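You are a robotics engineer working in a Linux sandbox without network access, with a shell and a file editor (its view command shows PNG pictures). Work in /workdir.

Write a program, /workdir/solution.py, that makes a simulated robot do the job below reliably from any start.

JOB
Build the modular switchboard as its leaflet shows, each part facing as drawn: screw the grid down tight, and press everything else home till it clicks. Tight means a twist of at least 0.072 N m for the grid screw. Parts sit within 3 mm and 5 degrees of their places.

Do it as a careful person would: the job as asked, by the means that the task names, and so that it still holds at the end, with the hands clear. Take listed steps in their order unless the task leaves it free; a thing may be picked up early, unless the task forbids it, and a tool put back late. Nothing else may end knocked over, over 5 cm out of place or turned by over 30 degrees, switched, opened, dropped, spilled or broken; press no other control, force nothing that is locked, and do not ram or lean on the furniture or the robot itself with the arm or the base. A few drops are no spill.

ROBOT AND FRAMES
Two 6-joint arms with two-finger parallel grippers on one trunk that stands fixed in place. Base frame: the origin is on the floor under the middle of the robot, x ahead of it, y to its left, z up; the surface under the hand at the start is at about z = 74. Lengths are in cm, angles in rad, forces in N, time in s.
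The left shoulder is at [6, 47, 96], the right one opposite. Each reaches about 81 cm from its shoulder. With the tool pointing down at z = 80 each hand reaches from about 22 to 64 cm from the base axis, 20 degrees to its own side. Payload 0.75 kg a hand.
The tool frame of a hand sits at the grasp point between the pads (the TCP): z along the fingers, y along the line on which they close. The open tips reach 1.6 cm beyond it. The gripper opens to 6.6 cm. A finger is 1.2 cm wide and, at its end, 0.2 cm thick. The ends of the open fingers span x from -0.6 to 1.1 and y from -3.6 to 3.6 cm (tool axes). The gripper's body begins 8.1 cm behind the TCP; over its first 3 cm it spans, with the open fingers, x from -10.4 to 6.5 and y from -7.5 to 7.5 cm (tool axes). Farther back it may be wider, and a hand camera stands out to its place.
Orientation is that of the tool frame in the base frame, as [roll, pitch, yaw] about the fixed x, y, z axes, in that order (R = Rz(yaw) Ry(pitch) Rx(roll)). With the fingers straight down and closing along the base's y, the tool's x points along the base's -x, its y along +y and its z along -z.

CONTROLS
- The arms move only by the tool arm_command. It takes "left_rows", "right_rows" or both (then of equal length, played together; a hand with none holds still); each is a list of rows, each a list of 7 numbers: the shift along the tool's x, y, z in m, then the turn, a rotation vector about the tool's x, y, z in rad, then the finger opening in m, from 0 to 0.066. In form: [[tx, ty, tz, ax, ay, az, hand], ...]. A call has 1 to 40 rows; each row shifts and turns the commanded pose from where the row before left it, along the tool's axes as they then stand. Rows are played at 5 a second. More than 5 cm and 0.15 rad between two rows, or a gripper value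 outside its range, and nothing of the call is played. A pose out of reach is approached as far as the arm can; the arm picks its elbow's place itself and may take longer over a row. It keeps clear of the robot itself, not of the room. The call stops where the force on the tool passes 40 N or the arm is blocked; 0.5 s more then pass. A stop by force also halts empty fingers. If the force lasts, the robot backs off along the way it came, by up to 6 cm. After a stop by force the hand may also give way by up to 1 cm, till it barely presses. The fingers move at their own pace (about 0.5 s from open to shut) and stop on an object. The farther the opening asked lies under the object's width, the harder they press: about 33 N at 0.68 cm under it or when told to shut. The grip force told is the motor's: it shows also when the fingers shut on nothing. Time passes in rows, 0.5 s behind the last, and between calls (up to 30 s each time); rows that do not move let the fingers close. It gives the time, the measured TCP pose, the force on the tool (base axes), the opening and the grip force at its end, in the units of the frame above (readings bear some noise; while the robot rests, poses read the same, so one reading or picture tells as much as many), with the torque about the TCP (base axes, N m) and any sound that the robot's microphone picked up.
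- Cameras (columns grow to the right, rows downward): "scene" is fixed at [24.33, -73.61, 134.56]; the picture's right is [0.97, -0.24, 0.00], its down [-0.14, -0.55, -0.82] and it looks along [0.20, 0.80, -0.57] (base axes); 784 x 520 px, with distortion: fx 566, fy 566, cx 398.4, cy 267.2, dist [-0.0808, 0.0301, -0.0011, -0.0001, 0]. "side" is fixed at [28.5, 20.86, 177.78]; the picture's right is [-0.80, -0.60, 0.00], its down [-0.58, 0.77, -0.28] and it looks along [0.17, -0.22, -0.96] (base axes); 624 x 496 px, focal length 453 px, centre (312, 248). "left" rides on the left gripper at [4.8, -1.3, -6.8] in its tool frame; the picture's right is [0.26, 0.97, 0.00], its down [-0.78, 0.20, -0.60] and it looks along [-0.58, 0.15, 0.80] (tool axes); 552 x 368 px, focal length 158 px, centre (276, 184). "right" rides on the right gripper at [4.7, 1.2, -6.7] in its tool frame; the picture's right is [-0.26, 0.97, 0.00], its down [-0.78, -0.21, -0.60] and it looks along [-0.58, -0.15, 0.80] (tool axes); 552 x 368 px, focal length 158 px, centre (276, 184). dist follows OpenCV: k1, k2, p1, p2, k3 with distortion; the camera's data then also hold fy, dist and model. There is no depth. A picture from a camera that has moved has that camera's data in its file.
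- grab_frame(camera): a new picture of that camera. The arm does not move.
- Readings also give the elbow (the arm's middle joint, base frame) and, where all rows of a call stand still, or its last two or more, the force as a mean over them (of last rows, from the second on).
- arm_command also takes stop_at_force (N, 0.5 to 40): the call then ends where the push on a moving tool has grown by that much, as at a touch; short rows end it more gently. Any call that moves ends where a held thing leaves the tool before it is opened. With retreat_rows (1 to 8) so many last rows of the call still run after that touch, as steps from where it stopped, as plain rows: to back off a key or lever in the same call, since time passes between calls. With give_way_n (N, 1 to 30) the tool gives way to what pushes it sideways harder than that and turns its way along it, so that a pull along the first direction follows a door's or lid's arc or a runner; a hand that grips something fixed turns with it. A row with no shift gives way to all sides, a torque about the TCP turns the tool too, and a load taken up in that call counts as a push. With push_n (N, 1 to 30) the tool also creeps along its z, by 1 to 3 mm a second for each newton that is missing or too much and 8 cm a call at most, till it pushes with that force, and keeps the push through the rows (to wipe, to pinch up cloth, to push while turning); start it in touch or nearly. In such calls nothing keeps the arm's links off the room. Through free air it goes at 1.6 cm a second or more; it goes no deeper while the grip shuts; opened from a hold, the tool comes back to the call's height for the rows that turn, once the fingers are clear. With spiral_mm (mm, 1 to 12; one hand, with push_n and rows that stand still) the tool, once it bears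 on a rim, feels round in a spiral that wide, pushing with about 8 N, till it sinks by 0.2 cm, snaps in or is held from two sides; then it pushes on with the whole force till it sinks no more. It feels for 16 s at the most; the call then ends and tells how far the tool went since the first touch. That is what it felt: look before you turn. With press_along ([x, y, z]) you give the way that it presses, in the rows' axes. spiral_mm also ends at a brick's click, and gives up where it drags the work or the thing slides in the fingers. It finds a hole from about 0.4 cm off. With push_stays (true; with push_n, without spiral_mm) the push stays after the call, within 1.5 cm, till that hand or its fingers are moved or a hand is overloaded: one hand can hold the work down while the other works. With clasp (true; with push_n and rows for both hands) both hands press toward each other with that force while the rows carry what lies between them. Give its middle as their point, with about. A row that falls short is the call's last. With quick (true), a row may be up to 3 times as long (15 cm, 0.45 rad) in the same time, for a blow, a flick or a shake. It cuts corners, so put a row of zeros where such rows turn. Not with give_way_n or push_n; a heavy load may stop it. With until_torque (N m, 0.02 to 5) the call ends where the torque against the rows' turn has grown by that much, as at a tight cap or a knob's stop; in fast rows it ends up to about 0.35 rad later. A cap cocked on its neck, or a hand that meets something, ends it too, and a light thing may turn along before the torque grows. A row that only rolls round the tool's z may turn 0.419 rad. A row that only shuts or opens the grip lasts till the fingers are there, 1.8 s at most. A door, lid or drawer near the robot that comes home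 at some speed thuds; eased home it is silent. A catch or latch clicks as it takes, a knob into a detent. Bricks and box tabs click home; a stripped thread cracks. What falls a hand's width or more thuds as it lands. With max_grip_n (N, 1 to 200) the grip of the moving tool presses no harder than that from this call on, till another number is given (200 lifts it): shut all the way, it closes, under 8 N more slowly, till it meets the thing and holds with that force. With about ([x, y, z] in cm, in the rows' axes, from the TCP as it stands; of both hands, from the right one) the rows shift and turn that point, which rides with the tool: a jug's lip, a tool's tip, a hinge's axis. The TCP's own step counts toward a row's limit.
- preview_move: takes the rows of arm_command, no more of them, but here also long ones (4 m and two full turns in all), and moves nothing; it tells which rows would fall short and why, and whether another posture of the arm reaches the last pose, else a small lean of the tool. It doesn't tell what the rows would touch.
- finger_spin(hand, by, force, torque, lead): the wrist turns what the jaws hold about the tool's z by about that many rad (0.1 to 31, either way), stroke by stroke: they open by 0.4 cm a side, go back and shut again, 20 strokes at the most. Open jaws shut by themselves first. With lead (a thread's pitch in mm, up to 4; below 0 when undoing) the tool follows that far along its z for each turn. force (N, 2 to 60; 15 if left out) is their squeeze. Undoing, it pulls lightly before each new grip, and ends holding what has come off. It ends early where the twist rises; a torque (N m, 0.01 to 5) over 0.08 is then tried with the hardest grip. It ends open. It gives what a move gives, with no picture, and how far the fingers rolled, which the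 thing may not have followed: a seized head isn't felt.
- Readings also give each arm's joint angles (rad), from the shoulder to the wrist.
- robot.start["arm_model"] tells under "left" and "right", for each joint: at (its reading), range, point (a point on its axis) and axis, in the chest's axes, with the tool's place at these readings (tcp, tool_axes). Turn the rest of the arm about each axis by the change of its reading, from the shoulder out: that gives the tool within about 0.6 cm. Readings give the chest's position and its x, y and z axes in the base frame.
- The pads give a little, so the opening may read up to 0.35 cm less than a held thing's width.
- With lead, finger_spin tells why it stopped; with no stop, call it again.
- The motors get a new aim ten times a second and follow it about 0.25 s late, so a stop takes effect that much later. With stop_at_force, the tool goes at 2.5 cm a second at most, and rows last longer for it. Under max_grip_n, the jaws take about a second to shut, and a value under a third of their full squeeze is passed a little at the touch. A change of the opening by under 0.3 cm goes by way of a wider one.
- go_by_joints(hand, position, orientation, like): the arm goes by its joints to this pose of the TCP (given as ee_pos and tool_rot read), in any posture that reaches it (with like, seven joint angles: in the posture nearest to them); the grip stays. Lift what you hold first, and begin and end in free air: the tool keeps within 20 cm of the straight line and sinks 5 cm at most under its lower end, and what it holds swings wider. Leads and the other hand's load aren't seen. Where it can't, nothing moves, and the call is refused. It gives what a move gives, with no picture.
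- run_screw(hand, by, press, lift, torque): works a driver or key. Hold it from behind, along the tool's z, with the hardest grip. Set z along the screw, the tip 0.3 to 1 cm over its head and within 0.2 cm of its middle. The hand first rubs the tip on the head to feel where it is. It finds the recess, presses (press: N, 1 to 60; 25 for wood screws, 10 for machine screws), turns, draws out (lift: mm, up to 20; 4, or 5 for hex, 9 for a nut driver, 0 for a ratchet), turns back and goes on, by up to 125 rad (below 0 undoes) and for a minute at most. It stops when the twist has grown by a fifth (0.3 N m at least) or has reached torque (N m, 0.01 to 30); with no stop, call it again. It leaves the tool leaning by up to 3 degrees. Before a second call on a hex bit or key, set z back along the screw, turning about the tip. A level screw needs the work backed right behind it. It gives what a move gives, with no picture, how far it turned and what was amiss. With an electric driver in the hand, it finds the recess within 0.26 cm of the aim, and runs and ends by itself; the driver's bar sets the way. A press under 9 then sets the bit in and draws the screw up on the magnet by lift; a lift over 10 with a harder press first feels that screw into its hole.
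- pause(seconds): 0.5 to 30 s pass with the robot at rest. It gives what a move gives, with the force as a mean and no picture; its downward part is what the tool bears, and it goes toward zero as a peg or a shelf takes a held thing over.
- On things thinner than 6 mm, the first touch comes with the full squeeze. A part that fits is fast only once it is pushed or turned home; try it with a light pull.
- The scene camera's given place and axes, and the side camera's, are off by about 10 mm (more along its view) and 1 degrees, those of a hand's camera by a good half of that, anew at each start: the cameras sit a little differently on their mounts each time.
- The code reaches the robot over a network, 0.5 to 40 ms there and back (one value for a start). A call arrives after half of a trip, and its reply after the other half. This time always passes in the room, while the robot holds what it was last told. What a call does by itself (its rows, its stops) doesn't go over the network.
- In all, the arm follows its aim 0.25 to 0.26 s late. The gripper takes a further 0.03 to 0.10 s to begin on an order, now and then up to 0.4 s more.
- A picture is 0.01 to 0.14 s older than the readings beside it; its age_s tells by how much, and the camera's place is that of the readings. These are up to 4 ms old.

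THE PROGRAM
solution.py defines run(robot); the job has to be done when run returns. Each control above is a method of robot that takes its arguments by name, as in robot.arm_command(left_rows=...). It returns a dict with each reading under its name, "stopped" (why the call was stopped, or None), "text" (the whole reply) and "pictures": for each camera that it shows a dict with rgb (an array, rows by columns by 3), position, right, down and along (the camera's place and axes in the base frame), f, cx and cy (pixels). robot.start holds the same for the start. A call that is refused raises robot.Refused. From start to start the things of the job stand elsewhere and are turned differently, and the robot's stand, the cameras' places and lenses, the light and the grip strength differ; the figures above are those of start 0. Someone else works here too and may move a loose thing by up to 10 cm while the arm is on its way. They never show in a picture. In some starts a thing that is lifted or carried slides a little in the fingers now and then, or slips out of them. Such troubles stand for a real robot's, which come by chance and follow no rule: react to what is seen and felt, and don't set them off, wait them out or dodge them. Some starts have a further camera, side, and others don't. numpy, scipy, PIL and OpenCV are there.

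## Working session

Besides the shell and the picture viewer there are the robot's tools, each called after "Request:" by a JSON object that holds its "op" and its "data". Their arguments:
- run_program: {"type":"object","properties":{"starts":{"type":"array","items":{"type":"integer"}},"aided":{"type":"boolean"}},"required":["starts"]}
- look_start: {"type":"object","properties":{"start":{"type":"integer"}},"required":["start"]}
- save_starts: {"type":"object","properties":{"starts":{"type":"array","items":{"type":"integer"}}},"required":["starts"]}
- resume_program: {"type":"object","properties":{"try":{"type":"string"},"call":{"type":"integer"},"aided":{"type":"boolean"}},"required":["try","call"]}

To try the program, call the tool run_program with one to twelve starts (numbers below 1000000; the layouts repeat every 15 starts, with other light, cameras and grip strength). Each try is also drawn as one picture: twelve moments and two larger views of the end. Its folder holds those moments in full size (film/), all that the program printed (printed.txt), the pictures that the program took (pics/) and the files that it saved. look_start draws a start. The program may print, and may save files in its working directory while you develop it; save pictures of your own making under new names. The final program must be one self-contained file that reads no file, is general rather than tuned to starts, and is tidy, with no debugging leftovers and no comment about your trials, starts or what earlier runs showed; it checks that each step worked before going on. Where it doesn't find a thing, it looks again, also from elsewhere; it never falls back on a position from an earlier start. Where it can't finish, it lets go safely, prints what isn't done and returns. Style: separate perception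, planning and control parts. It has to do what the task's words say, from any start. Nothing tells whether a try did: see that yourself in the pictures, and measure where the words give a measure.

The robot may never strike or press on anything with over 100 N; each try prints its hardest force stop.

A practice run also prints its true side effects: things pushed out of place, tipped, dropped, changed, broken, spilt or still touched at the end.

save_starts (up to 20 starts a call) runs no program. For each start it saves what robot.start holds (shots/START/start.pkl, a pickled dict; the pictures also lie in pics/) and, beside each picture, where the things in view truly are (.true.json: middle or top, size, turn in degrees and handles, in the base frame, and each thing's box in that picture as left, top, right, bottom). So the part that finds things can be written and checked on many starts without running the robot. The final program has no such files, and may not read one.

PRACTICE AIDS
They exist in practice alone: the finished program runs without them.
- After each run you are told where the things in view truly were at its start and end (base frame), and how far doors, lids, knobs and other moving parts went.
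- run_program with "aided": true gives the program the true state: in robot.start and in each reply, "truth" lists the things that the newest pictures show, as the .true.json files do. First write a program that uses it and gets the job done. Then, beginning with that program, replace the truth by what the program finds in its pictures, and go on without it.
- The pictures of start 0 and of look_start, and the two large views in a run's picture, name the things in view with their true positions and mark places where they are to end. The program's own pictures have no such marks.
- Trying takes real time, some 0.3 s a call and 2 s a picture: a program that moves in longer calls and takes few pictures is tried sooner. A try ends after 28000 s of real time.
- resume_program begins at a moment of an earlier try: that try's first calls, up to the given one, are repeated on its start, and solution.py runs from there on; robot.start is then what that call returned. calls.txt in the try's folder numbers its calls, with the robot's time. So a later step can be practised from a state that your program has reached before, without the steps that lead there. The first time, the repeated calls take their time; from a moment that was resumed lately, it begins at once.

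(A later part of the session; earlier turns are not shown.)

```bash
cd /workdir && cat src/e_control.py
```

```text
# ======================================================================================
# Control
# ======================================================================================


def camera_pose(shot):
    pose = shift(*shot["position"])
    pose[:3, :3] = Rotation.from_matrix(np.array([shot["right"], shot["down"], shot["along"]]).T).as_matrix()
    return pose


class Arm:
    """Moves one arm in the work frame, and makes up for the sag and the friction of its soft joints."""

    SAG = np.array([0, -11.2, -7.6, -7, -2.4, 0]) / 1000
    FRICTION = np.array([2, 4.5, 4, 3.3, 3.4, 3.2]) / 1000
    LOAD_FRICTION = np.array([0, 5.7, 4, 0, 2, 0]) / 1000

    def __init__(self, robot, side, sounds):
        self.robot, self.side, self.sounds = robot, side, sounds
        self.linkage = Linkage(robot.start, side)
        self.read(robot.start)
        mount = inverse(self.linkage.pose(self.q)) @ camera_pose(robot.start["pictures"][side])
        self.calibration = Calibration(self.linkage, mount)
        self.aim = self.q  # what the motors were last told; None where the robot has changed that by itself
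        self.trim = np.zeros(6)
        self.opening = WIDEST
        self.load = None  # what the hand holds, placed in the tool's frame
        self.holds = []  # the poses in which to expect it there
        self.purchase = None  # the pose in which it was meant to be held

    def read(self, reply):
        pose = shift(*reply[self.side + "_ee_pos"])
        pose[:3, :3] = Rotation.from_euler("xyz", reply[self.side + "_tool_rot"]).as_matrix()
        self.linkage.posture = -1 if reply[self.side + "_joint angles"][5] < 0 else 1
        self.q = self.linkage.joints(pose)
        self.width = reply[self.side + "_width"]
        self.force, self.torque = (np.array(reply[self.side + name]) for name in ("_contact_force", "_ft_torque"))
        self.stopped = reply.get("stopped")
        self.sounds.update((reply.get("heard") or "").replace(",", " ").split())
        self.reply = reply  #dbg
        if reply.get("heard") or self.stopped or 'out of reach' in reply['text']: report(self, '  !')  #dbg

    @property
    def tool(self):
        return self.calibration.tool(self.q)

    @property
    def rest(self):
        """A pose on the arm's own side, out of the other arm's way."""
        return self.calibration.base @ shift(*self.linkage.shoulder + [29, 0, 10]) @ FINGERS_DOWN

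    def station(self, bend):
        """Joint angles with room for the wrist to bend up or down like this, on the way from the shoulder to the box."""
        outward = -apply(self.calibration.base, self.linkage.shoulder)
        return np.array([self.linkage.sense * np.arctan2(outward[1], outward[0]), 0, 2.06, 0, bend, 0])

    @property
    def slide(self):
        """How far the load has slid out from between the pads."""
        return (apply(inverse(self.load.pose), PAD) - apply(inverse(self.purchase), PAD))[2]

    def twist_about(self, point):
        """The torque on the tool about the upright through the point, in N m."""
        return (self.torque + np.cross(self.tool[:3, 3] - point, self.force) / 100)[2]

    def body(self):
        """Points on the hand and on what it holds, with their margins."""
        points, margins = hand_points(max(self.width, self.opening), self.calibration.mount)
        if self.load:
            held = apply(self.load.pose, self.load.shape.surface())
            points, margins = np.r_[points, held], np.r_[margins, np.zeros(len(held))]
        return points, margins

    def aims(self, joints):
        """The aims that draw the joints through these angles; the first one only takes up the slack."""
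        at, aims = self.q, []
        for q in joints:
            levers = self.linkage.weight_levers(q)
            pull = np.clip((q - at) / 0.001, -1, 1)
            lead = self.trim + self.SAG * levers + pull * (self.FRICTION + self.LOAD_FRICTION * abs(levers))
            aims += [q + lead] if aims else [at + lead, q + lead]
            at = np.where(abs(pull) < 1, at, q)
        return aims

    def play(self, steps, **options):
        """Sends rows for these steps in the tool's axes."""
        rows = [[*np.round(np.divide(step, [100, 100, 100, 1, 1, 1]), 7).tolist(), self.opening / 100] for step in steps]
        for first in range(0, len(rows), 40):
            try:
                self.read(self.robot.arm_command(**{self.side + "_rows": rows[first:first + 40]}, **options))
            except self.robot.Refused as refusal:
                self.aim = None
                raise Failure("the robot refused a move") from refusal
            if self.stopped or "push_n" in options:
                self.aim = None
                return

    def follow(self, tools):
        """Runs through the tool poses, one in each row."""
        self.follow_joints(self.calibration.joints(np.array(tools)))

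    def follow_joints(self, joints):
        if self.aim is None:
            self.settle(self.tool, learn=False)
        aims, steps = self.aims(joints), []
        for before, after in itertools.pairwise(map(self.linkage.pose, [self.aim, *aims])):
            step = difference(inverse(before) @ after, shift())
            count = int(max(length(step[:3]) / 4.9, length(step[3:]) / 0.149)) + 1
            steps += [np.r_[apply(turn(-step[3:] * i / count), step[:3]), step[3:]] / count for i in range(count)]
        self.aim = aims[-1]
        self.play(steps)
        if self.stopped:
            raise Failure("the arm was stopped on its way")

    def settle(self, goal, learn=True):
        """Goes the last millimetres to a pose, by an aim that does not build on earlier ones."""
        aim = self.aims([self.calibration.joints(goal)])[-1]
        pose = self.linkage.pose(aim)
        try:
            self.read(self.robot.go_by_joints(hand=self.side, position=pose[:3, 3].tolist(),
                                              orientation=Rotation.from_matrix(pose[:3, :3]).as_euler("xyz").tolist(),
                                              like=np.insert(aim, 2, 0).tolist()))
            self.aim = self.q if self.stopped else aim
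        except self.robot.Refused:
            self.aim = self.q if self.aim is None else self.aim
            self.follow([goal])
        if learn and length(goal[:3, 3] - self.tool[:3, 3]) < 0.4:
            self.trim = np.clip(self.trim + 0.15 * (self.calibration.joints(goal) - self.q), -0.008, 0.008)

    def go(self, goal, pace=1.0):
        self.follow(sweep(self, self.tool, goal, pace))

    def travel(self, goal, things):
        self.follow(route(self, goal, things))
        self.settle(goal)

    def move_joints(self, goal):
        """Turns all joints evenly to these angles."""
        self.follow_joints(np.linspace(self.q, goal, int(abs(goal - self.q).max() / 0.09) + 2)[1:])

    def wait(self):
        self.read(self.robot.pause(seconds=0.5))

    def grip(self, opening, rows=3, **options):
        self.opening = float(np.clip(opening, 0, WIDEST))
        self.play(np.zeros((rows, 6)), **options)

    def push(self, force, rows, **options):
        """Presses straight down."""
        self.play(np.zeros((rows, 6)), push_n=force, press_along=(-self.tool[2, :3]).tolist(), **options)

    def roll(self, angle, rate=0.4, **options):
        """Turns the last joint alone."""
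        if self.aim is None:
            self.settle(self.tool, learn=False)
        count = int(abs(angle) / rate) + 1
        self.aim = self.aim + self.linkage.sense * angle * np.eye(6)[5]
        self.play([np.eye(6)[5] * angle / count] * count, **options)

    def picture(self):
        shot = self.robot.grab_frame(camera=self.side)["pictures"][self.side]
        return Picture(shot, self.q, self.width, self.calibration.mount, self.calibration.camera(self.q)[0])
```

```bash
cd /workdir && cat src/a_geometry.py src/b_models.py
```

```text
"""Builds the modular switchboard of the leaflet with two arms and their hand cameras.

Lengths are in cm, angles in rad, poses are 4 x 4 matrices. The work frame has its origin under the
middle of the wall box, on the mat, with x away from the robot, y to its left and z up.

The file has five parts: geometry, models, perception, planning and control.
"""
import collections
import contextlib
import functools
import itertools
from dataclasses import dataclass, field, replace

import cv2
import numpy as np
from scipy.spatial.transform import Rotation

# ======================================================================================
# Geometry
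# ======================================================================================

DEG = np.pi / 180
X, Y, Z = np.eye(3)


def shift(x=0.0, y=0.0, z=0.0):
    pose = np.eye(4)
    pose[:3, 3] = x, y, z
    return pose


def turn(rotation_vector):
    pose = np.eye(4)
    pose[:3, :3] = cv2.Rodrigues(np.asarray(rotation_vector, float))[0]
    return pose


def inverse(pose):
    result = np.eye(4)
    result[:3, :3] = pose[:3, :3].T
    result[:3, 3] = -pose[:3, :3].T @ pose[:3, 3]
    return result


def apply(pose, points):
    return np.asarray(points, float) @ pose[:3, :3].T + pose[:3, 3]


def nudged(pose, step):
    """The pose shifted by step[:3] and turned about its own origin by step[3:], in outer axes."""
    result = turn(step[3:]) @ pose
    result[:3, 3] = pose[:3, 3] + step[:3]
    return result


def difference(pose, reference):
    """The step that nudges the reference into the pose."""
    rotation = Rotation.from_matrix(pose[:3, :3] @ reference[:3, :3].T)
    return np.r_[pose[:3, 3] - reference[:3, 3], rotation.as_rotvec()]


def lever(offset):
    """Turns a small step of a body at one point into its step at a point that lies offset from it."""
    result = np.eye(6)
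    result[:3, 3:] = np.cross(offset, np.eye(3))
    return result


def spread(*deviations):
    return np.diag(np.square(deviations))


def length(vectors):
    return np.linalg.norm(vectors, axis=-1)


def unit(vectors):
    return vectors / np.maximum(length(vectors), 1e-9)[..., None]


def yaw_of(pose):
    return np.arctan2(pose[1, 0], pose[0, 0])


def tilt_of(pose):
    return np.arccos(np.clip(pose[2, 2], -1, 1))


def lattice(*axes):
    return np.stack(np.meshgrid(*axes, indexing="ij"), -1).reshape(-1, len(axes)).astype(float)


FINGERS_DOWN = turn(np.pi * Y)


class Linkage:
    """Kinematics of one arm as its motors read it: waist, shoulder, elbow and three wrist joints."""

    def __init__(self, start, side):
        model = start["arm_model"][side]
        points = np.array(model["point"])
        self.sense = np.sign(model["axis"][0][2])
        self.shoulder = points[1] + start["chest position"]
        upper = points[3] - points[1]
        self.upper = length(upper)
        self.crank = np.arctan2(length(upper[:2]), upper[2]) - model["at"][1]
        self.fore = length(points[5] - points[3])
        self.hand = length(model["tcp"] - points[5])
        self.low, self.high = np.delete(model["range"], 2, axis=0).T
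        self.span = self.upper + self.fore
        self.posture = 1  # 1 while the wrist is bent down from the forearm's line, -1 while it is bent up

    def motion(self, q):
        """The tool's pose, and its step for a unit turn of each joint."""
        s = self.sense
        chain = ((s * Z, q[0], 0), (Y, q[1] + self.crank, self.upper), (Y, q[2] - self.crank, self.fore),
                 (s * Z, q[3], 0), (Y, q[4], 0), (s * Z, q[5], self.hand))
        pose, axes, points = shift(*self.shoulder), [], []
        for axis, angle, link in chain:
            axes.append(pose[:3, :3] @ axis)
            points.append(pose[:3, 3])
            pose = pose @ turn(angle * axis) @ shift(z=link)
        return pose, np.hstack([np.cross(axes, pose[:3, 3] - points), axes]).T

    def pose(self, q):
        return self.motion(q)[0]

    def wrist(self, poses):
        """The wrist's middle as seen from the shoulder."""
        return poses[..., :3, 3] - poses[..., :3, 2] * self.hand - self.shoulder

    def joints(self, poses):
        """Joint angles for one pose or an array of poses, elbow up."""
        wrist = self.wrist(poses)
        heading = np.arctan2(wrist[..., 1], wrist[..., 0])
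        cosine = (length(wrist) ** 2 - self.upper ** 2 - self.fore ** 2) / (2 * self.upper * self.fore)
        bend = np.arccos(np.clip(cosine, -1, 1))
        lean = (np.arctan2(length(wrist[..., :2]), wrist[..., 2])
                - np.arctan2(self.fore * np.sin(bend), self.upper + self.fore * np.cos(bend)))
        slope = lean + bend
        along = np.stack([np.cos(heading) * np.sin(slope), np.sin(heading) * np.sin(slope), np.cos(slope)], -1)
        across = np.stack([-np.sin(heading), np.cos(heading), 0 * heading], -1)
        m = np.stack([np.cross(across, along), across, along], -2) @ poses[..., :3, :3]
        s, p = self.sense, self.posture
        return np.stack([s * heading, lean - self.crank, bend + self.crank,
                         s * np.arctan2(p * m[..., 1, 2], p * m[..., 0, 2]), p * np.arccos(np.clip(m[..., 2, 2], -1, 1)),
                         s * np.arctan2(p * m[..., 2, 1], -p * m[..., 2, 0])], -1)

    def weight_levers(self, q):
        """How strongly the arm's weight turns each joint, in rough units."""
        upper, fore, roll, pitch = q[..., 1] + self.crank, q[..., 1] + q[..., 2], q[..., 3], q[..., 4]
        hand = np.sin(fore) * np.cos(pitch) + np.cos(fore) * np.sin(pitch) * np.cos(roll)
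        elbow = np.sin(fore) + 0.2 * hand
        return np.stack([0 * fore, 1.3 * np.sin(upper) + elbow, elbow, -np.sin(fore) * np.sin(pitch) * np.sin(roll),
                         np.cos(fore) * np.sin(pitch) + np.sin(fore) * np.cos(pitch) * np.cos(roll), 0 * fore], -1)
# ======================================================================================
# Models: the shapes of the kit, the bench and the hand, and what the leaflet asks for
# ======================================================================================


class Shape:
    """A rigid body: the edges that show in a picture, and the blocks and upright drums that fill it."""

    def __init__(self, edges=(), solids=()):
        self.edges = np.array(edges, float).reshape(-1, 2, 3)
        self.solids = np.array(solids, float).reshape(-1, 7)
        self.centres, self.halves, self.round = self.solids[:, :3], self.solids[:, 3:6], self.solids[:, 6] > 0
        self.radius = length(abs(self.centres) + self.halves).max(initial=0)
        self.low = (self.centres - self.halves).min(0, initial=np.inf)
        self.high = (self.centres + self.halves).max(0, initial=-np.inf)

    def distance(self, points):
        """From each point to the body; below zero inside it."""
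        offsets = points[..., None, :] - self.centres
        gaps = abs(offsets) - self.halves
        gaps[..., self.round, 0] = length(offsets[..., self.round, :2]) - self.halves[self.round, 0]
        gaps[..., self.round, 1] = -np.inf
        return (length(np.maximum(gaps, 0)) + np.minimum(gaps.max(-1), 0)).min(-1, initial=np.inf)

    def hides(self, eye, points, margin=-0.03):
        """Whether the body, grown by the margin, stands between the eye and each point."""
        start, halves = eye - self.centres, np.maximum(self.halves + margin, 0.005)
        rays = (points - eye)[:, None] + 1e-9
        enter = (-np.sign(rays) * halves - start) / rays
        leave = (np.sign(rays) * halves - start) / rays
        if self.round.any():
            flat, origin = rays[..., :2], start[self.round, :2]
            nearest = -(flat * origin).sum(-1) / (flat ** 2).sum(-1)
            inside = halves[self.round, 0] ** 2 - ((origin + nearest[..., None] * flat) ** 2).sum(-1)
            chord = np.sign(inside) * np.sqrt(abs(inside)) / length(flat)
            enter[:, self.round, 0], leave[:, self.round, 0] = nearest - chord, nearest + chord
        enter, leave = enter.max(-1), leave.min(-1)
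        return ((enter < leave) & (enter < 0.999) & (leave > 0)).any(-1)

    def grown(self, margin):
        return Shape(solids=self.solids + margin * np.array([0, 0, 0, 1, 1, 1, 0]))

    def corners(self):
        return lattice(*zip(self.low, self.high))

    def surface(self):
        """Points on the block that bounds the body."""
        return lattice(*(np.linspace(a, b, int((b - a) / 2) + 2) for a, b in zip(self.low, self.high)))

    def outline(self, eye):
        """The edges, with the sides of the drums as they are seen from the eye."""
        centres, halves = self.centres[self.round], self.halves[self.round]
        towards = (eye - centres) * [1, 1, 0]
        sine = np.minimum(halves[:, :1] / np.maximum(length(towards), 1e-6)[:, None], 1)
        lines = [self.edges]
        for side in (-1, 1):
            normal = unit(towards) * sine + side * np.cross(Z, unit(towards)) * np.sqrt(1 - sine ** 2)
            middle = centres + halves[:, :1] * normal
            lines.append(np.stack([middle - halves * Z, middle + halves * Z], 1))
        return np.concatenate(lines)


def loop(corners):
    return list(zip(corners, np.roll(corners, -1, axis=0)))


def rectangle(half_x, half_y, z, x=0.0, y=0.0):
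    return loop([(x + i * half_x, y + j * half_y, z) for i, j in ((-1, -1), (1, -1), (1, 1), (-1, 1))])


def circle(radius, z, x=0.0, y=0.0):
    angles = np.linspace(0, 2 * np.pi, 12 if radius < 0.8 else 24, endpoint=False)
    radius /= np.cos(angles[1] / 2)
    return loop([(x + radius * np.cos(a), y + radius * np.sin(a), z) for a in angles])


def frame(half_x, half_y, foot, top):
    """All twelve edges of a block."""
    posts = [((x, y, foot), (x, y, top)) for x in (-half_x, half_x) for y in (-half_y, half_y)]
    return rectangle(half_x, half_y, foot) + rectangle(half_x, half_y, top) + posts


def block(half_x, half_y, foot, top, x=0.0, y=0.0):
    return [(x, y, (foot + top) / 2, half_x, half_y, (top - foot) / 2, 0)]


def drum(radius, foot, top, x=0.0, y=0.0):
    return [(x, y, (foot + top) / 2, radius, radius, (top - foot) / 2, 1)]


def span(xs, ys, zs):
    return block(np.ptp(xs) / 2, np.ptp(ys) / 2, *zs, np.mean(xs), np.mean(ys))


def both(make):
    return make(-1) + make(1)


@dataclass(eq=False)
class Thing:
    shape: Shape
    pose: np.ndarray = field(default_factory=shift)

    def distance(self, points):
        return self.shape.distance(apply(inverse(self.pose), points))

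    def hides(self, eye, points, margin=-0.03):
        back = inverse(self.pose)
        return self.shape.hides(apply(back, eye), apply(back, points), margin)


MAT_HEIGHT = 75.2
MAT_X, MAT_Y = (-12.0, 20.18), (-40.56, 39.55)
TABLE_Z, TABLE_FRONT = -1.2, -15.18
BOX_X, BOX_Y, BOX_TOP = 8.0, 11.25, 5.0
INNER_X, INNER_Y, FLOOR = 7.13, 10.38, 0.66
LEDGE_Y, LEDGE_TOP = 7.64, 4.1
BAR_X, PEG_Y, SCREW_Y, ROW_X, PITCH = 3.0, 2.8, 9.0, 3.35, 2.25

BOX = Shape(
    rectangle(BOX_X, BOX_Y, BOX_TOP) + rectangle(INNER_X, INNER_Y, BOX_TOP) + rectangle(INNER_X, LEDGE_Y, FLOOR)
    + rectangle(INNER_X, LEDGE_Y, LEDGE_TOP)[::2] + both(lambda s: rectangle(0.6, 2.0, FLOOR, s * BAR_X)),
    block(BOX_X, BOX_Y, 0, FLOOR)
    + both(lambda s: span((s * INNER_X, s * BOX_X), (-BOX_Y, BOX_Y), (0, BOX_TOP))
           + span((-BOX_X, BOX_X), (s * INNER_Y, s * BOX_Y), (0, BOX_TOP))
           + span((-INNER_X, INNER_X), (s * LEDGE_Y, s * INNER_Y), (0, LEDGE_TOP))))

RIM = Shape(rectangle(BOX_X - 0.02, BOX_Y - 0.01, BOX_TOP - 0.013))  # the outline of the box's rounded top edge

BENCH = Shape(
    [((MAT_X[0], MAT_Y[0], 0), (MAT_X[0], MAT_Y[1], 0)), ((MAT_X[1], MAT_Y[0], 0), (MAT_X[1], -10, 0)),
     ((TABLE_FRONT, -60, TABLE_Z), (TABLE_FRONT, 40, TABLE_Z))] + [((MAT_X[0], y, 0), (17, y, 0)) for y in MAT_Y],
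    span(MAT_X, MAT_Y, (TABLE_Z, 0)) + span((TABLE_FRONT, 28), (-90, 43), (-5, TABLE_Z)))

RACK_TOP, HOLDER_FLOOR = 2.2, 0.5
CHOCKS = both(lambda s: block(0.65, 4.6, 0, 0.9, 8.65 * s) + block(4.1, 0.65, 0, 0.9, 0, 11.9 * s))
RACK_PLACES = [(-4, 27, RACK_TOP), (11.6, 27, RACK_TOP)]
RACKS = both(lambda s: sum((block(5.8, 1.0, 0, z, x, y + 8.5 * s) for x, y, z in RACK_PLACES), []))
DRIVER_REST = sum((block(0.3, 0.6, 0, 0.8, x, y) for x in (13.4, 17.2) for y in (-6.5, 7.5)), [])
HOLDER = block(1.0, 3.0, 0, HOLDER_FLOOR, 15.7, -30.4) + both(lambda s: block(0.3, 3.0, 0, 1.3, 15.7 + 0.7 * s, -30.4))
FITTINGS = Shape(solids=CHOCKS + RACKS + DRIVER_REST + HOLDER)

ROOM = Shape(solids=span((MAT_X[1], 22), (-90, 43), (0, 2)) + span((21, 28), (-90, 43), (0, 4.5))
             + span((27, 35), (-120, 90), (0, 90)) + span((-12, 20), (-62, -42.6), (TABLE_Z, 1.3))
             + span((-12, 20), (-100, -62), (0, 8)) + span((20, 28), (-100, -55), (0, 36))
             + sum((span((20.9 + 0.6 * step, 28), (-21, 21), (4, 9 + 5 * step)) for step in range(6)), []))
CLUTTER = Shape(solids=span((TABLE_FRONT, MAT_X[1]), (-42, 42), (0, 4.5)))  # where any loose part may stand
STAND = Shape(solids=span((-30, 18.5), (-62, 62), (60, 83.5)))

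WIDEST = 6.6
FINGERTIP = np.array([0.34, 0.0, 1.63])
PAD = FINGERTIP - 0.5 * Z
FINGER_SECTIONS = np.array([  # z, x from, x to, y from and y to beyond the half opening; tool axes
    [1.63, -0.14, 0.82, 0.0, 0.18], [-2.0, -1.44, 1.55, 0.36, 1.77], [-2.8, -1.72, 1.72, 0.44, 2.5],
    [-3.5, -2.0, 1.9, 0.5, 3.0], [-4.5, -2.33, 2.06, 0.6, 3.1], [-6.0, -2.4, 2.1, 0.7, 3.0],
    [-8.1, -2.4, 2.1, 0.7, 3.0]])


def finger_corners(opening):
    """Corners by finger and cross-section, in tool axes."""
    return np.array([[[(x, side * (opening / 2 + y), z) for x in (x0, x1) for y in (y0, y1)]
                      for z, x0, x1, y0, y1 in FINGER_SECTIONS] for side in (-1, 1)])


def finger_edges(opening, eye):
    """The straight edges that outline the fingers for a camera at the eye, in tool axes."""
    edges = []
    for side, corners in zip((-1, 1), finger_corners(opening)):
        edges.append((corners[0, 3], corners[1, 3]))
        if opening / 2 - side * eye[1] > 0.9:
            edges += [(corners[0, 0], corners[4, 0]), (corners[0, 0], corners[0, 2])]
    return edges


def finger_sections(heights):
    return np.array([np.interp(-heights, -FINGER_SECTIONS[:, 0], column) for column in FINGER_SECTIONS.T])


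def finger_distance(points, opening):
    """From points in tool axes to the nearer finger; below zero inside it."""
    _, x0, x1, y0, y1 = finger_sections(points[..., 2])
    x, y = points[..., 0], abs(points[..., 1]) - opening / 2
    gaps = np.stack([np.maximum(x0 - x, x - x1), np.maximum(y0 - y, y - y1), points[..., 2] - FINGERTIP[2]], -1)
    return length(np.maximum(gaps, 0)) + np.minimum(gaps.max(-1), 0)


def hand_points(opening, mount):
    """Points on the hand's surface in tool axes, and the room that each should have to spare."""
    sections = finger_sections(np.array([1.63, 1.2, 0.7, 0.1, -0.6, -1.3, -2.0, -2.8, -3.5, -4.5, -6.0])).T
    points = [lattice(np.linspace(x0, x1, 3), side * (opening / 2 + np.array([y0, y1])), [z])
              for z, x0, x1, y0, y1 in sections for side in (-1, 1)]
    points += [lattice([-2.7, 0, 3], np.linspace(-1, 1, 7) * max(5.3, opening / 2 + 4.2), [-8.1, -11]),
               lattice([-3.5, 3.5], [-3.5, 3.5], [-15, -19, -23]),
               lattice([-10.4, -8, -6], [-2.3, 0, 2.3], [-9.5, -13.5]),
               mount[:3, 3] + lattice([-0.6, 0.6, 1.8], [-1.2, 0, 1.2], [0.5, -2])]
    points = np.concatenate(points)
    return points, np.interp(-points[:, 2], [-1, 4.5, 8], [0, 0.08, 0.7])


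# Colours of level faces, as logarithms against the mat (lightness, red over blue, green over both), and their leeway.
WHITE = (0.95, 0.48, 0.00, 0.18, 0.09, 0.04)
CREAM = (0.83, 0.70, 0.05, 0.20, 0.10, 0.04)
SLATE = (0.79, 0.37, 0.00, 0.25, 0.10, 0.04)
STEEL = (0.50, 0.48, 0.00, 0.55, 0.14, 0.04)
GREY = (0.47, 0.45, 0.00, 0.27, 0.09, 0.04)
BLACK = (-0.35, 0.40, 0.00, 0.40, 0.20, 0.06)
CRIMSON = (0.05, 1.50, -0.44, 0.50, 0.60, 0.20)
ORANGE = (0.15, 2.10, 0.25, 0.40, 0.70, 0.25)
YELLOW = (0.74, 1.60, 0.47, 0.30, 0.45, 0.20)
GREEN = (-0.10, 0.44, 0.50, 0.30, 0.20, 0.18)
BLUE = (0.08, -0.30, -0.09, 0.35, 0.25, 0.05)


def patches(colour, points, normal=Z):
    return [(*point, *normal, *colour) for point in points]


def coat(colour, half_x, half_y, z):
    """Patches on the four upright faces of a block."""
    return both(lambda s: patches(colour, [(s * half_x, 0.7 * half_y, z)], s * X)
                + patches(colour, [(0, s * half_y, z)], s * Y))


@dataclass(eq=False)
class Kind:
    """A kind of part. Its frame lies in the middle of its foot and is the work frame's way round when built in."""
    name: str
    shape: Shape
    patches: list  # spots whose colours tell it from other kinds: point, normal, colour
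    grips: list  # the point between the pads, the line on which they close, the width there
    outlines: int  # in how many turns about its z it has the same outline
    symmetry: int  # in how many of them it is the same altogether

    @property
    def plate(self):
        return self.shape.high[0] > 6

    def turns(self, count):
        return [turn(2 * np.pi * i / count * Z) for i in range(count)]


class Part(Thing):
    def __init__(self, kind, pose):
        super().__init__(kind.shape, pose)
        self.kind = kind
        self.evidence = 0.0  # the log odds that it faces this way and not the other, where only a small sign tells
        self.inspected = False

    @property
    def exposed(self):
        """Whether it is small and stands outside the box, where a touch would topple it."""
        return self.shape.radius < 6 and (abs(self.pose[:2, 3]) > [BOX_X, BOX_Y]).any()


CAP_FOOT, CAP_TOP, ROUND = 2.3, 3.5, 12


def module(name, slots, colour, marks, edges=(), solids=(), symmetry=1):
    cap, body = slots * PITCH / 2 - 0.015, slots * PITCH / 2 - 0.215
    shape = Shape([*frame(1.92, body, 0, CAP_FOOT), *frame(2.25, cap, CAP_FOOT, CAP_TOP), *edges],
                  [*block(1.92, body, 0, CAP_FOOT), *block(2.25, cap, CAP_FOOT, CAP_TOP), *solids])
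    spots = marks + coat(colour, 2.25, cap, 2.9) + coat(BLACK, 1.92, body, 0.8) + patches(BLACK, [(0, 0, 0)], -Z)
    grips = [((0, 0, z), line, width) for z in (3.0, 3.4) for line, width in ((X, 4.5), (Y, 2 * cap))]
    return Kind(name, shape, spots, grips, 2 * slots, symmetry)


def switch(name, colour):
    plate = block(1.92, 0.9, CAP_TOP, 3.63) + block(0.6, 0.9, CAP_TOP, 3.75, 1.3) + block(0.3, 0.9, CAP_TOP, 3.83, 1.6)
    marks = patches(WHITE, [(-0.9, 0, 3.63)]) + patches(colour, [(0.3, 0, 3.65), (1.1, 0, 3.75)])
    return module(name, 1, colour, marks, solids=plate)


def bar(name, colour):
    shape = Shape(frame(0.9, 3.5, 0, 1) + frame(0.39, 2.07, 1, 1.35) + both(lambda s: circle(0.27, 1, 0, s * PEG_Y)),
                  block(0.9, 3.5, 0, 1) + block(0.39, 2.07, 1, 1.35))
    spots = (patches(colour, lattice([-0.6, 0.6], [-2.45, 2.45], [1])) + coat(colour, 0.9, 3.5, 0.5)
             + patches(colour, [(0, -1.5, 0), (0, 1.5, 0)], -Z))
    grips = [((0, y, 0.8), X, 1.8) for y in (0, -2.2, 2.2)] + [((0, y, 0.5), Z, 1.0) for y in (-3, 3)]
    return Kind(name, shape, spots, grips, 2, 2)


def ring(radius, z, angles=(0, 90, 180, 270)):
    return [(radius * np.cos(angle * DEG), radius * np.sin(angle * DEG), z) for angle in angles]


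def all_round(height, width):
    return [((0, 0, height), line, width) for line in ring(1, 0, range(0, 180, 30))]


FAN_DOTS = ring(1.76, CAP_TOP, (-120, -60, 0))
SOCKET_HOLES = [(1.16, 0, CAP_TOP), (-0.75, 0.96, CAP_TOP), (-0.75, -0.96, CAP_TOP)]
ROCKER = switch("white rocker switch", WHITE)
RED, BELL = switch("red power switch", CRIMSON), switch("grey bell push", GREY)
BLANK = module("cream blank", 1, CREAM, patches(CREAM, lattice([-1.2, 0, 1.2], [0], [CAP_TOP])), symmetry=2)
AMBER = module("amber indicator", 1, WHITE,
               patches(ORANGE, ring(0.6, 3.6, (0, 180))) + patches(WHITE, ring(1.8, CAP_TOP, (0, 180))), symmetry=2)
FAN = module("fan regulator", 2, WHITE, patches(BLUE, FAN_DOTS[:2]) + patches(WHITE, SOCKET_HOLES),
             sum((circle(r, z, x, y) for r, (x, y, z) in zip((0.26, 0.22, 0.18), FAN_DOTS)), []), drum(0.3, CAP_TOP, 4.5))
SOCKET = module("socket", 2, WHITE, patches(BLACK, SOCKET_HOLES) + patches(WHITE, ring(1.2, CAP_TOP, (60, -60))),
                sum((circle(r, z, x, y) for r, (x, y, z) in zip((0.39, 0.31, 0.31), SOCKET_HOLES)), []))
BLUE_BAR, GREEN_BAR = bar("blue neutral bar", BLUE), bar("green earth bar", GREEN)
SCREW = Kind("grid screw",
             Shape(circle(0.43, 1.8) + circle(0.25, 1.8) + circle(0.43, 1.4) + circle(0.2, 0),
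                   drum(0.43, 1.4, 1.8) + drum(0.2, 0, 1.4)),
             patches(STEEL, ring(0.3, 1.8)) + coat(STEEL, 0.14, 0.18, 0.7), all_round(1.7, 0.9), ROUND, ROUND)
SCREW_LYING = shift(y=0.9, z=0.2) @ turn(80.6 * DEG * X)
KNOB = Kind("regulator knob", Shape(circle(1.35, 0) + circle(1.33, 1.35) + circle(0.94, 1.48), drum(1.35, 0, 1.35)),
            patches(STEEL, ring(0.5, 1.48)) + patches(BLACK, ring(1.17, 1.35)) + patches(BLACK, ring(0.8, 0), -Z),
            all_round(0.95, 2.7), ROUND, ROUND)
HANDLE = 15.5  # from the screwdriver's tip to where the fingers hold it
DRIVER = Kind("screwdriver", Shape(
    circle(0.25, 1.55) + circle(1.25, 12.75) + circle(1.6, 18.75),
    drum(0.25, 0.4, 10.3) + drum(1.26, 10.7, 12.75) + drum(1.45, 13.4, 14.2) + drum(1.6, 14.8, 19.4)
    + block(0.05, 0.05, 0, 0.4) + block(0.85, 0.85, 10.3, 20.4)),
    [patch for spoke in ring(1, 0, range(0, 360, 45)) for colour, radius, z in ((GREEN, 1.26, 12), (BLACK, 1.6, 17))
     for patch in patches(colour, [radius * np.array(spoke) + z * Z], spoke)], [], ROUND, ROUND)
DRIVER_LYING = shift(z=1.45) @ turn(-87 * DEG * X) @ shift(z=-HANDLE)
DRIVER_RESTING = shift(15.3, HANDLE - 9.7) @ DRIVER_LYING
ROWS = {ROW_X: [AMBER, ROCKER, ROCKER, ROCKER, FAN], -ROW_X: [RED, SOCKET, BLANK, ROCKER, BELL]}
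MODULES = sum(ROWS.values(), [])


def slots():
    """Each module's kind, the middle of its slot in the grid and half the slot's width."""
    for x, kinds in ROWS.items():
        y = 3 * PITCH
        for kind in kinds:
            half = round(2 * kind.shape.high[1] / PITCH) * PITCH / 2
            yield kind, x, y - half, half - 0.135
            y -= 2 * half


SLOT_EDGES = sum((rectangle(2.0, half, 0.5, x, y) for _, x, y, half in slots()), [])
GRID = Kind("module grid", Shape(
    rectangle(7.01, 10.28, 0.5) + both(lambda s: circle(0.24, 0.5, 0, s * SCREW_Y)) + SLOT_EDGES,
    block(1.35, 10.26, 0, 0.5) + both(lambda s: span((s * 5.35, s * 7), (-10.26, 10.26), (0, 0.5))
                                      + span((-7, 7), (s * 6.615, s * 10.26), (0, 0.5)))
    + sum((block(2.1, 0.135, 0, 0.5, x, y + half + 0.135) for _, x, y, half in slots() if y < 5), [])),
    patches(SLATE, lattice([-4, 4], [-8.5, 8.5], [0.5])) + patches(YELLOW, [(0, 0, 0.5)]),
    [((0, PITCH / 2, 0.1), X, 2.7), ((0, -PITCH / 2, 0.1), X, 2.7)], 2, 1)
COVER = Kind("cover plate", Shape(
    frame(8.2, 11.6, 0, 0.7) + both(lambda s: rectangle(2.31, 6.81, 0.7, s * ROW_X)),
    block(1.04, 11.6, 0, 0.7) + both(lambda s: span((s * 5.66, s * 8.2), (-11.6, 11.6), (0, 0.7))
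                                     + span((-8.2, 8.2), (s * 6.81, s * 11.6), (0, 0.7)))),
    patches(WHITE, lattice([-7, 0, 7], [-9, 0, 9], [0.7])), [((0, 0, 0.8), X, 2.08)], 2, 2)


def lying_poses(kind):
    """The ways in which a part can rest on a level plane, other than upright."""
    if kind in (SCREW, DRIVER):
        return [SCREW_LYING if kind is SCREW else DRIVER_LYING]
    poses = []
    for rotation in (np.pi * X, np.pi / 2 * X, np.pi / 2 * Y)[:2 + (kind.outlines == 2)]:
        corners = apply(turn(rotation), kind.shape.edges.reshape(-1, 3))
        middle = (corners.min(0) + corners.max(0)) / 2
        poses.append(shift(-middle[0], -middle[1], -corners[:, 2].min()) @ turn(rotation))
    return poses


@dataclass(eq=False)
class Seat:
    """The place of one part in the switchboard."""
    kind: Kind
    pose: np.ndarray
    entry: float  # how high over its seat the part meets the rim that guides it
    release: float  # how high over its seat the fingers may let it go
    force: float  # what it takes to make it click, in N; zero where nothing clicks
    part: Part = None
    turned: float = 0.0  # how far the fingers have spun a screw
    done: bool = False


GRID_TOP, MODULE_FOOT, SCREW_FOOT = 4.6, 2.4, 3.2
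FACE = MODULE_FOOT + CAP_TOP
FULL_ROWS = Shape(  # all ten modules together, without the hairlines between like colours
    both(lambda s: rectangle(2.25, 6.735, FACE, s * ROW_X))
    + [((-ROW_X - 2.25, i * PITCH, FACE), (-ROW_X + 2.25, i * PITCH, FACE)) for i in (-2, -1, 0, 2)]
    + sum((circle(0.26 - 0.04 * i, FACE, ROW_X + x, y - 2 * PITCH) for i, (x, y, _) in enumerate(FAN_DOTS)), []),
    both(lambda s: block(2.25, 6.735, GRID_TOP, FACE, s * ROW_X)))


def leaflet():
    """The seats in the order of the leaflet's steps."""
    return [Seat(BLUE_BAR, shift(BAR_X, 0, FLOOR), 0.8, 0.1, 10),
            Seat(GREEN_BAR, shift(-BAR_X, 0, FLOOR), 0.8, 0.1, 10),
            Seat(GRID, shift(z=LEDGE_TOP), BOX_TOP - LEDGE_TOP, 0, 0),
            *(Seat(SCREW, shift(0, y, SCREW_FOOT), GRID_TOP - SCREW_FOOT, 0.45, 0) for y in (-SCREW_Y, SCREW_Y)),
            *(Seat(kind, shift(x, y, MODULE_FOOT), GRID_TOP - MODULE_FOOT, 0.15, 7) for kind, x, y, _ in slots()),
            Seat(COVER, shift(z=BOX_TOP), FACE - BOX_TOP, 0.62, 10),
            Seat(KNOB, shift(ROW_X, -2 * PITCH, FACE), 1.0, 0.2, 7)]
```

```bash
cd /workdir && sed -n 1,330p src/c_perception.py
```

```text
# ======================================================================================
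# Perception
# ======================================================================================


class Picture:
    """One picture of a hand camera, with the arm's state and the camera's pose in the work frame."""

    def __init__(self, shot, joints, opening, mount, camera):
        self.rgb = cv2.GaussianBlur(np.asarray(shot["rgb"], np.float32), (0, 0), 0.7)
        self.focal = shot["f"]
        self.middle = np.array([shot["cx"], shot["cy"]]) - 0.5
        self.size = np.array(self.rgb.shape[1::-1])
        self.joints, self.opening, self.mount, self.camera = joints, opening, mount, camera
        fingers = np.zeros(self.rgb.shape[:2], np.uint8)
        for corners in self.project(apply(self.tool, finger_corners(opening))):
            for piece in np.concatenate([corners[:-1], corners[1:]], 1):
                cv2.fillConvexPoly(fingers, cv2.convexHull(np.round(piece).astype(np.int32)), 1)
        self.fingers = cv2.dilate(fingers, np.ones((9, 9), np.uint8)) > 0

    @property
    def eye(self):
        return self.camera[:3, 3]

    @property
    def tool(self):
        return self.camera @ inverse(self.mount)

    def project(self, points):
        local = (points - self.eye) @ self.camera[:3, :3]
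        return local[..., :2] / np.maximum(local[..., 2:], 0.02) * self.focal + self.middle

    def shows(self, points):
        """Whether the points lie in the picture, and off the fingers or between them."""
        pixels, tool = self.project(points), self.tool
        inside = np.clip(pixels, 4, self.size - 5)
        between = (abs((points - tool[:3, 3]) @ tool[:3, :3]) < [4, self.opening / 2 + 0.25, 3]).all(-1)
        return (inside == pixels).all(-1) & (between | ~self.fingers[inside[..., 1].astype(int), inside[..., 0].astype(int)])

    def colours(self, pixels):
        flat = pixels.reshape(-1, 2).astype(np.float32)
        padded = np.resize(flat, (len(flat) // 1024 + 1, 1024, 2))
        values = cv2.remap(self.rgb, padded, None, cv2.INTER_LINEAR, borderMode=cv2.BORDER_REPLICATE)
        return values.reshape(-1, 3)[:len(flat)].reshape(pixels.shape[:-1] + (3,))

    def tones(self, points):
        """Logarithms of the colours at the points: lightness, red over blue, green over both."""
        return np.log(self.colours(self.project(points)) + 8) @ np.array([[1 / 3] * 3, [1, 0, -1], [-0.5, 1, -0.5]]).T

    def mat_tone(self):
        points = lattice(np.arange(MAT_X[0] + 0.7, MAT_X[1]), np.arange(MAT_Y[0] + 0.5, MAT_Y[1]), [0])
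        points = points[self.shows(points)]
        points = points[~self.blocked(points, [Thing(BOX)], 0.3)]
        tones = self.tones(points[np.argsort(length(points - self.eye))])
        tones = tones[tones[:, 1] < -0.15][:300]
        return np.median(tones, 0) if len(tones) > 10 else np.array([4.4, -0.35, 0.01])

    def blocked(self, points, things, margin=-0.03):
        hidden = np.zeros(len(points), bool)
        rays = unit(points - self.eye)
        for thing in things:
            near = ~hidden & (length(np.cross(rays, thing.pose[:3, 3] - self.eye)) < thing.shape.radius + 0.5)
            if near.any():
                hidden[near] = thing.hides(self.eye, points[near], margin)
        return hidden


@dataclass
class Fit:
    pose: np.ndarray
    information: np.ndarray
    sought: int
    found: int
    contrast: float  # like found, but faint edges such as wood grain count for little

    @property
    def share(self):
        return self.found / max(self.sought, 1)

    @property
    def score(self):
        return self.contrast / (self.sought + 3)


def edge_points(picture, thing, others, spacing=6.0):
    """Points along the edges of the thing that the picture should show, and the edges' normals in it."""
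    edges = apply(thing.pose, thing.shape.outline(apply(inverse(thing.pose), picture.eye)))
    along = edges[:, 1] - edges[:, 0]
    sight = edges.mean(1) - picture.eye
    counts = np.minimum(length(np.cross(along, sight)) / length(sight) ** 2 * picture.focal / spacing + 0.85, 60)
    index = np.repeat(np.arange(len(edges)), counts.astype(int))
    fractions = (np.arange(len(index)) - np.searchsorted(index, index) + 0.8) / (counts.astype(int)[index] + 0.6)
    points = edges[index, 0] + fractions[:, None] * along[index]
    pixels = picture.project(points)
    tangents = unit(picture.project(points + 1e-3 * along[index]) - pixels)
    keep = picture.shows(points) & (length(points - picture.eye) < 55)
    keep[keep] = ~picture.blocked(points[keep], [thing, *others])
    return points[keep], tangents[keep, ::-1] * [-1, 1]


def nearest_edges(picture, pixels, normals, reach):
    """Where the colour changes most within reach of the pixels, along the normals, and by how much."""
    steps = np.arange(-reach - 1.5, reach + 1.6, 0.5)
    sideways = np.array([-2, -0.7, 0.7, 2])[:, None, None, None] * (normals[:, ::-1] * [-1, 1])[:, None]
    profile = picture.colours(pixels[:, None] + steps[:, None] * normals[:, None] + sideways).mean(0)
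    change = length(profile[:, 2:] - profile[:, :-2])
    before, at, after, steps = change[:, :-2], change[:, 1:-1], change[:, 2:], steps[2:-2]
    score = ((at >= before) & (at > after)) * np.sqrt(at) * np.exp(-0.5 * (steps / (0.6 * reach)) ** 2)
    best = np.arange(len(pixels)), score.argmax(1)
    bend = np.minimum(before[best] - 2 * at[best] + after[best], -1e-6)
    offsets = steps[best[1]] + np.clip(0.25 * (before[best] - after[best]) / bend, -0.5, 0.5)
    return pixels + offsets[:, None] * normals, at[best] * (score[best] > 0)


def fit_edges(sights, pose, covariance, reaches, others=()):
    """Moves a pose, within its covariance, till the edges of the things that ride on it match the pictures.

    Each sight is a picture with these things, placed relative to the pose; the others may hide them.
    """
    guess, stiffness = pose, np.linalg.inv(covariance)
    for reach in reaches:
        local, planes, depths, strengths = [], [], [], []
        for picture, things in sights:
            placed = [Thing(thing.shape, pose @ thing.pose) for thing in things]
            for thing in placed:
                points, normals = edge_points(picture, thing, [t for t in (*placed, *others) if t is not thing])
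                pixels, strength = nearest_edges(picture, picture.project(points), normals, reach)
                view = inverse(picture.camera)[:3]
                planes.append(np.c_[normals * picture.focal, ((picture.middle - pixels) * normals).sum(1)] @ view)
                depths.append(np.tile(view[2], (len(points), 1)))
                local.append(apply(inverse(pose), points))
                strengths.append(strength)
        local, planes, depths, strengths = map(np.concatenate, (local, planes, depths, strengths))
        for scale in np.maximum(reach * 0.5 ** np.arange(5), 0.2 * reach + 0.2):
            points = apply(pose, local)
            depth = np.maximum((points * depths[:, :3]).sum(1) + depths[:, 3], 0.1)
            misses = ((points * planes[:, :3]).sum(1) + planes[:, 3]) / depth
            slopes = np.c_[planes[:, :3], np.cross(points - pose[:3, 3], planes[:, :3])] / depth[:, None]
            weights = np.minimum(strengths / 8, 1) ** 2 / (1 + (misses / scale) ** 2) ** 2 / max(1, scale) ** 2
            information = slopes.T @ (slopes * weights[:, None])
            pull = slopes.T @ (weights * misses) + stiffness @ difference(pose, guess)
            pose = nudged(pose, -np.linalg.solve(information + stiffness, pull))
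    contrast = strengths / (strengths + 10) @ np.exp(-0.5 * (misses / 0.8) ** 2)
    return Fit(pose, information, len(misses), int(((abs(misses) < 1) & (strengths > 3)).sum()), contrast)


class Calibration:
    """Where one arm's tool and camera truly are, learnt from pictures of its fingers and of the bench."""

    OFFSETS, SAG, ORIGIN, MOUNT = slice(0, 6), slice(6, 12), slice(12, 15), slice(15, 21)
    PRIOR = np.array([0.04, 0.02, 0.02, 0.05, 0.05, 0.05] + [0.01] * 6 + [30, 30, 0.5] + [0.7] * 3 + [0.012] * 3)
    SCATTER = spread(0.05, 0.05, 0.05, 0.003, 0.003, 0.003)

    def __init__(self, linkage, given_mount):
        self.linkage, self.given_mount = linkage, given_mount
        self.guess = np.zeros(len(self.PRIOR))
        self.guess[self.ORIGIN] = 45, 0, MAT_HEIGHT
        self.values, self.covariance = self.guess.copy(), spread(*self.PRIOR)
        self.stiffness = np.linalg.inv(self.covariance)
        self.views = []

    @property
    def mount(self):
        return nudged(self.given_mount, self.values[self.MOUNT])

    @property
    def base(self):
        """The robot's base frame in the work frame."""
        return shift(*-self.values[self.ORIGIN])

    def error(self, q):
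        return self.values[self.OFFSETS] + self.values[self.SAG] * self.linkage.weight_levers(q)

    def tool(self, q):
        return self.base @ self.linkage.pose(q + self.error(q))

    def joints(self, tools):
        """What the motors read when the tool is at these poses of the work frame."""
        true = self.linkage.joints(inverse(self.base) @ tools)
        return true - self.error(true - self.error(true))

    def camera(self, q):
        """The camera's pose, and its step for a unit change of each calibration value."""
        tool, motion = self.linkage.motion(q + self.error(q))
        camera = tool @ self.mount
        motion = lever(camera[:3, 3] - tool[:3, 3]) @ motion
        return self.base @ camera, np.hstack([motion, motion * self.linkage.weight_levers(q), -np.eye(6, 3),
                                              np.kron(np.eye(2), tool[:3, :3])])

    def learn_mount(self, mount, information):
        known = np.linalg.inv(np.linalg.inv(information + np.eye(6)) + spread(*[0.015] * 3, *[0.002] * 3))
        block_of = self.MOUNT, self.MOUNT
        self.stiffness[block_of] = np.diag(self.PRIOR[self.MOUNT] ** -2) + known
        self.values[self.MOUNT] = self.guess[self.MOUNT] = difference(mount, self.given_mount)
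        self.covariance = np.linalg.inv(self.stiffness)

    def learn_view(self, q, camera, information):
        self.views.append((q, camera, np.linalg.inv(np.linalg.inv(information + 1e-3 * np.eye(6)) + self.SCATTER)))
        if len(self.views) > 60:
            del self.views[20]
        for _ in range(4 if len(self.views) < 12 else 1):
            stiffness, pull = self.stiffness.copy(), self.stiffness @ (self.guess - self.values)
            for joints, seen, weight in self.views:
                expected, slopes = self.camera(joints)
                miss = difference(seen, expected)
                if len(self.views) > 8:
                    weight = weight / np.sqrt(1 + miss @ weight @ miss / 12)
                stiffness += slopes.T @ weight @ slopes
                pull += slopes.T @ weight @ miss
            self.covariance = np.linalg.inv(stiffness)
            self.values = self.values + self.covariance @ pull

    def revise(self, pictures, things):
        """Learns anew from all these pictures, each fitted with the knowledge of all. Tells how well they fit."""
        fits = []
        for picture in pictures:
            picture.camera = self.camera(picture.joints)[0]
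            fits.append(hunt_camera(picture, 4 * self.doubt(picture.joints), things))
            picture.camera = fits[-1].pose
        self.views = []
        for picture, fit in zip(pictures, fits):
            if fit.share > 0.75:
                self.learn_view(picture.joints, fit.pose, fit.information)
        return np.median([fit.share for fit in fits])

    def doubt(self, q):
        """The covariance of the camera's pose."""
        slopes = self.camera(q)[1]
        return slopes @ self.covariance @ slopes.T + 2 * self.SCATTER


def locate(pictures, thing, covariance, reaches, others=()):
    """Fits the pose of one thing to the pictures."""
    return fit_edges([(picture, [Thing(thing.shape)]) for picture in pictures], thing.pose, covariance, reaches, others)


def locate_camera(sights, covariance, reaches, others=()):
    """Fits the pose of the camera, the same in all the sights, to things whose places are known."""
    camera = sights[0][0].camera
    riding = [(picture, [Thing(t.shape, inverse(camera) @ t.pose) for t in things]) for picture, things in sights]
    fit = fit_edges(riding, camera, covariance, reaches, others)
    return replace(fit, pose=camera @ inverse(fit.pose) @ camera)


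def hunt_camera(picture, covariance, things, others=()):
    """Fits a camera whose pose is in wide doubt; each fit is tried again from where it would be one edge off."""
    expected = picture.camera
    blur = picture.focal * np.sqrt(np.trace(covariance[:3, :3]) / picture.eye[2] ** 2 + np.trace(covariance[3:, 3:]))
    reaches = [reach for reach in (14, 9, 6, 4) if reach < 3 * blur] + [3, 2]
    best = locate_camera([(picture, things)], covariance, reaches, others)
    at_box = lever(BOX_TOP * Z - picture.eye)[:3]
    steps = covariance @ at_box.T @ np.linalg.inv(at_box @ covariance @ at_box.T + spread(0.05, 0.05, 0.1))
    for _ in range(4 if blur > 4 or best.share < 0.85 else 0):
        fits = [best]
        for step in np.r_[steps.T, -steps.T] * np.tile([1, 1, 1.5], 2)[:, None]:
            picture.camera = nudged(best.pose, step)
            fits.append(locate_camera([(picture, things)], covariance, (6, 4, 3, 2), others))
        best = max(fits, key=lambda fit: fit.score + 0.01 * (fit is best))
        if best is fits[0]:
            break
    picture.camera = expected
    return best


def place_camera(picture, covariance, things, others, load):
    """Fits the camera to near things, whose edges may lie close together or behind the load in the hand."""
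    expected, best = picture.camera, None
    for x, y in ((0, 0), (0.25, 0), (-0.25, 0), (0, 0.25), (0, -0.25)):
        picture.camera = shift(x, y) @ expected
        for reaches, margin in (((6, 4, 3), 0.2), ((2, 2), 0.1)):
            held = [Thing(load.shape.grown(margin), picture.tool @ load.pose)] if load else []
            fit = locate_camera([(picture, things)], covariance, reaches, others + held)
            picture.camera = fit.pose
        if best is None or fit.share > best.share + 0.03:
            best = fit
        if best.share > 0.92:
            break
    return best


def find_mount(pictures):
    """The camera's pose in the tool frame, from pictures of the dark fingers before a light wall."""
    given = pictures[0].mount
    offsets = lattice(*[np.linspace(-1.8, 1.8, 25)] * 3)
    contrast, sights = 0, []
    for picture in pictures:
        picture.camera = given
        picture.fingers[:] = False
        fingers = Thing(Shape(finger_edges(picture.opening, picture.eye)))
        points, normals = edge_points(picture, fingers, [], 12)
        cores = np.c_[0.3 + 0 * points[:, 0], np.sign(points[:, 1]) * (picture.opening / 2 + 0.55), 0 * points[:, 0]]
        normals *= np.sign(((picture.project(points) - picture.project(cores)) * normals).sum(1))[:, None]
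        pixels = picture.project(points - offsets[:, None])
        for distance in (-5, -2, 2, 5):
            light = np.minimum(picture.colours(pixels + distance * normals).mean(-1), 130)
            contrast = contrast + np.sign(distance) * light.sum(1)
        sights.append((picture, [fingers]))
    for picture in pictures:
        picture.camera = shift(*offsets[np.argmax(contrast)]) @ given
    return locate_camera(sights, spread(*Calibration.PRIOR[Calibration.MOUNT]), (8, 4, 2))


def find_box(picture):
    """The camera's pose in the work frame, from a picture whose camera is roughly placed over the mat."""
    cell = 0.5
    axis = np.arange(-50, 50, cell)
    points = lattice(axis, axis, [BOX_TOP - 1]).reshape(len(axis), len(axis), 3)
    rgb = picture.colours(picture.project(points)) + 10
    wood = np.clip((rgb[..., 0] - rgb[..., 2]) / (rgb[..., 0] + rgb[..., 2]) - 0.1, -0.25, 0.25) * picture.shows(points)
    near = np.arange(-18, 18.1, cell)
    candidates = []
    for yaw in np.arange(-16, 17, 4) * DEG:
        gap = (abs(apply(turn(-yaw * Z), lattice(near, near, [0]))[:, :2]) - [BOX_X, BOX_Y]).max(1)
        pattern = ((gap < 0.3) * 1.0 - 1.3 * ((gap > 0.3) & (gap < 4))).reshape(len(near), len(near))
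        match = cv2.filter2D(wood, -1, pattern, borderType=cv2.BORDER_CONSTANT)
        x, y, _ = points.reshape(-1, 3)[match.argmax()]
        candidates.append((match.max(), turn(-yaw * Z) @ shift(-x, -y) @ picture.camera))
    fits = []
    for _, camera in sorted(candidates, key=lambda candidate: -candidate[0])[:4]:
        about_box = lever(camera[:3, 3] - BOX_TOP * Z)
        covariance = about_box @ spread(2, 2, 2, 0.07, 0.07, 0.07) @ about_box.T
        for scale in (0.95, 1.0, 1.05):
            picture.camera = shift(*camera[:3, 3] * (scale - 1)) @ camera
            picture.camera = locate_camera([(picture, [Thing(BOX)])], covariance, (8, 5, 3)).pose
            fits.append(locate_camera([(picture, [Thing(BOX), Thing(BENCH)])], covariance, (6, 3, 2)))
    picture.camera = max(fits, key=lambda fit: fit.contrast).pose
    return hunt_camera(picture, covariance, [Thing(BOX), Thing(BENCH)])
```

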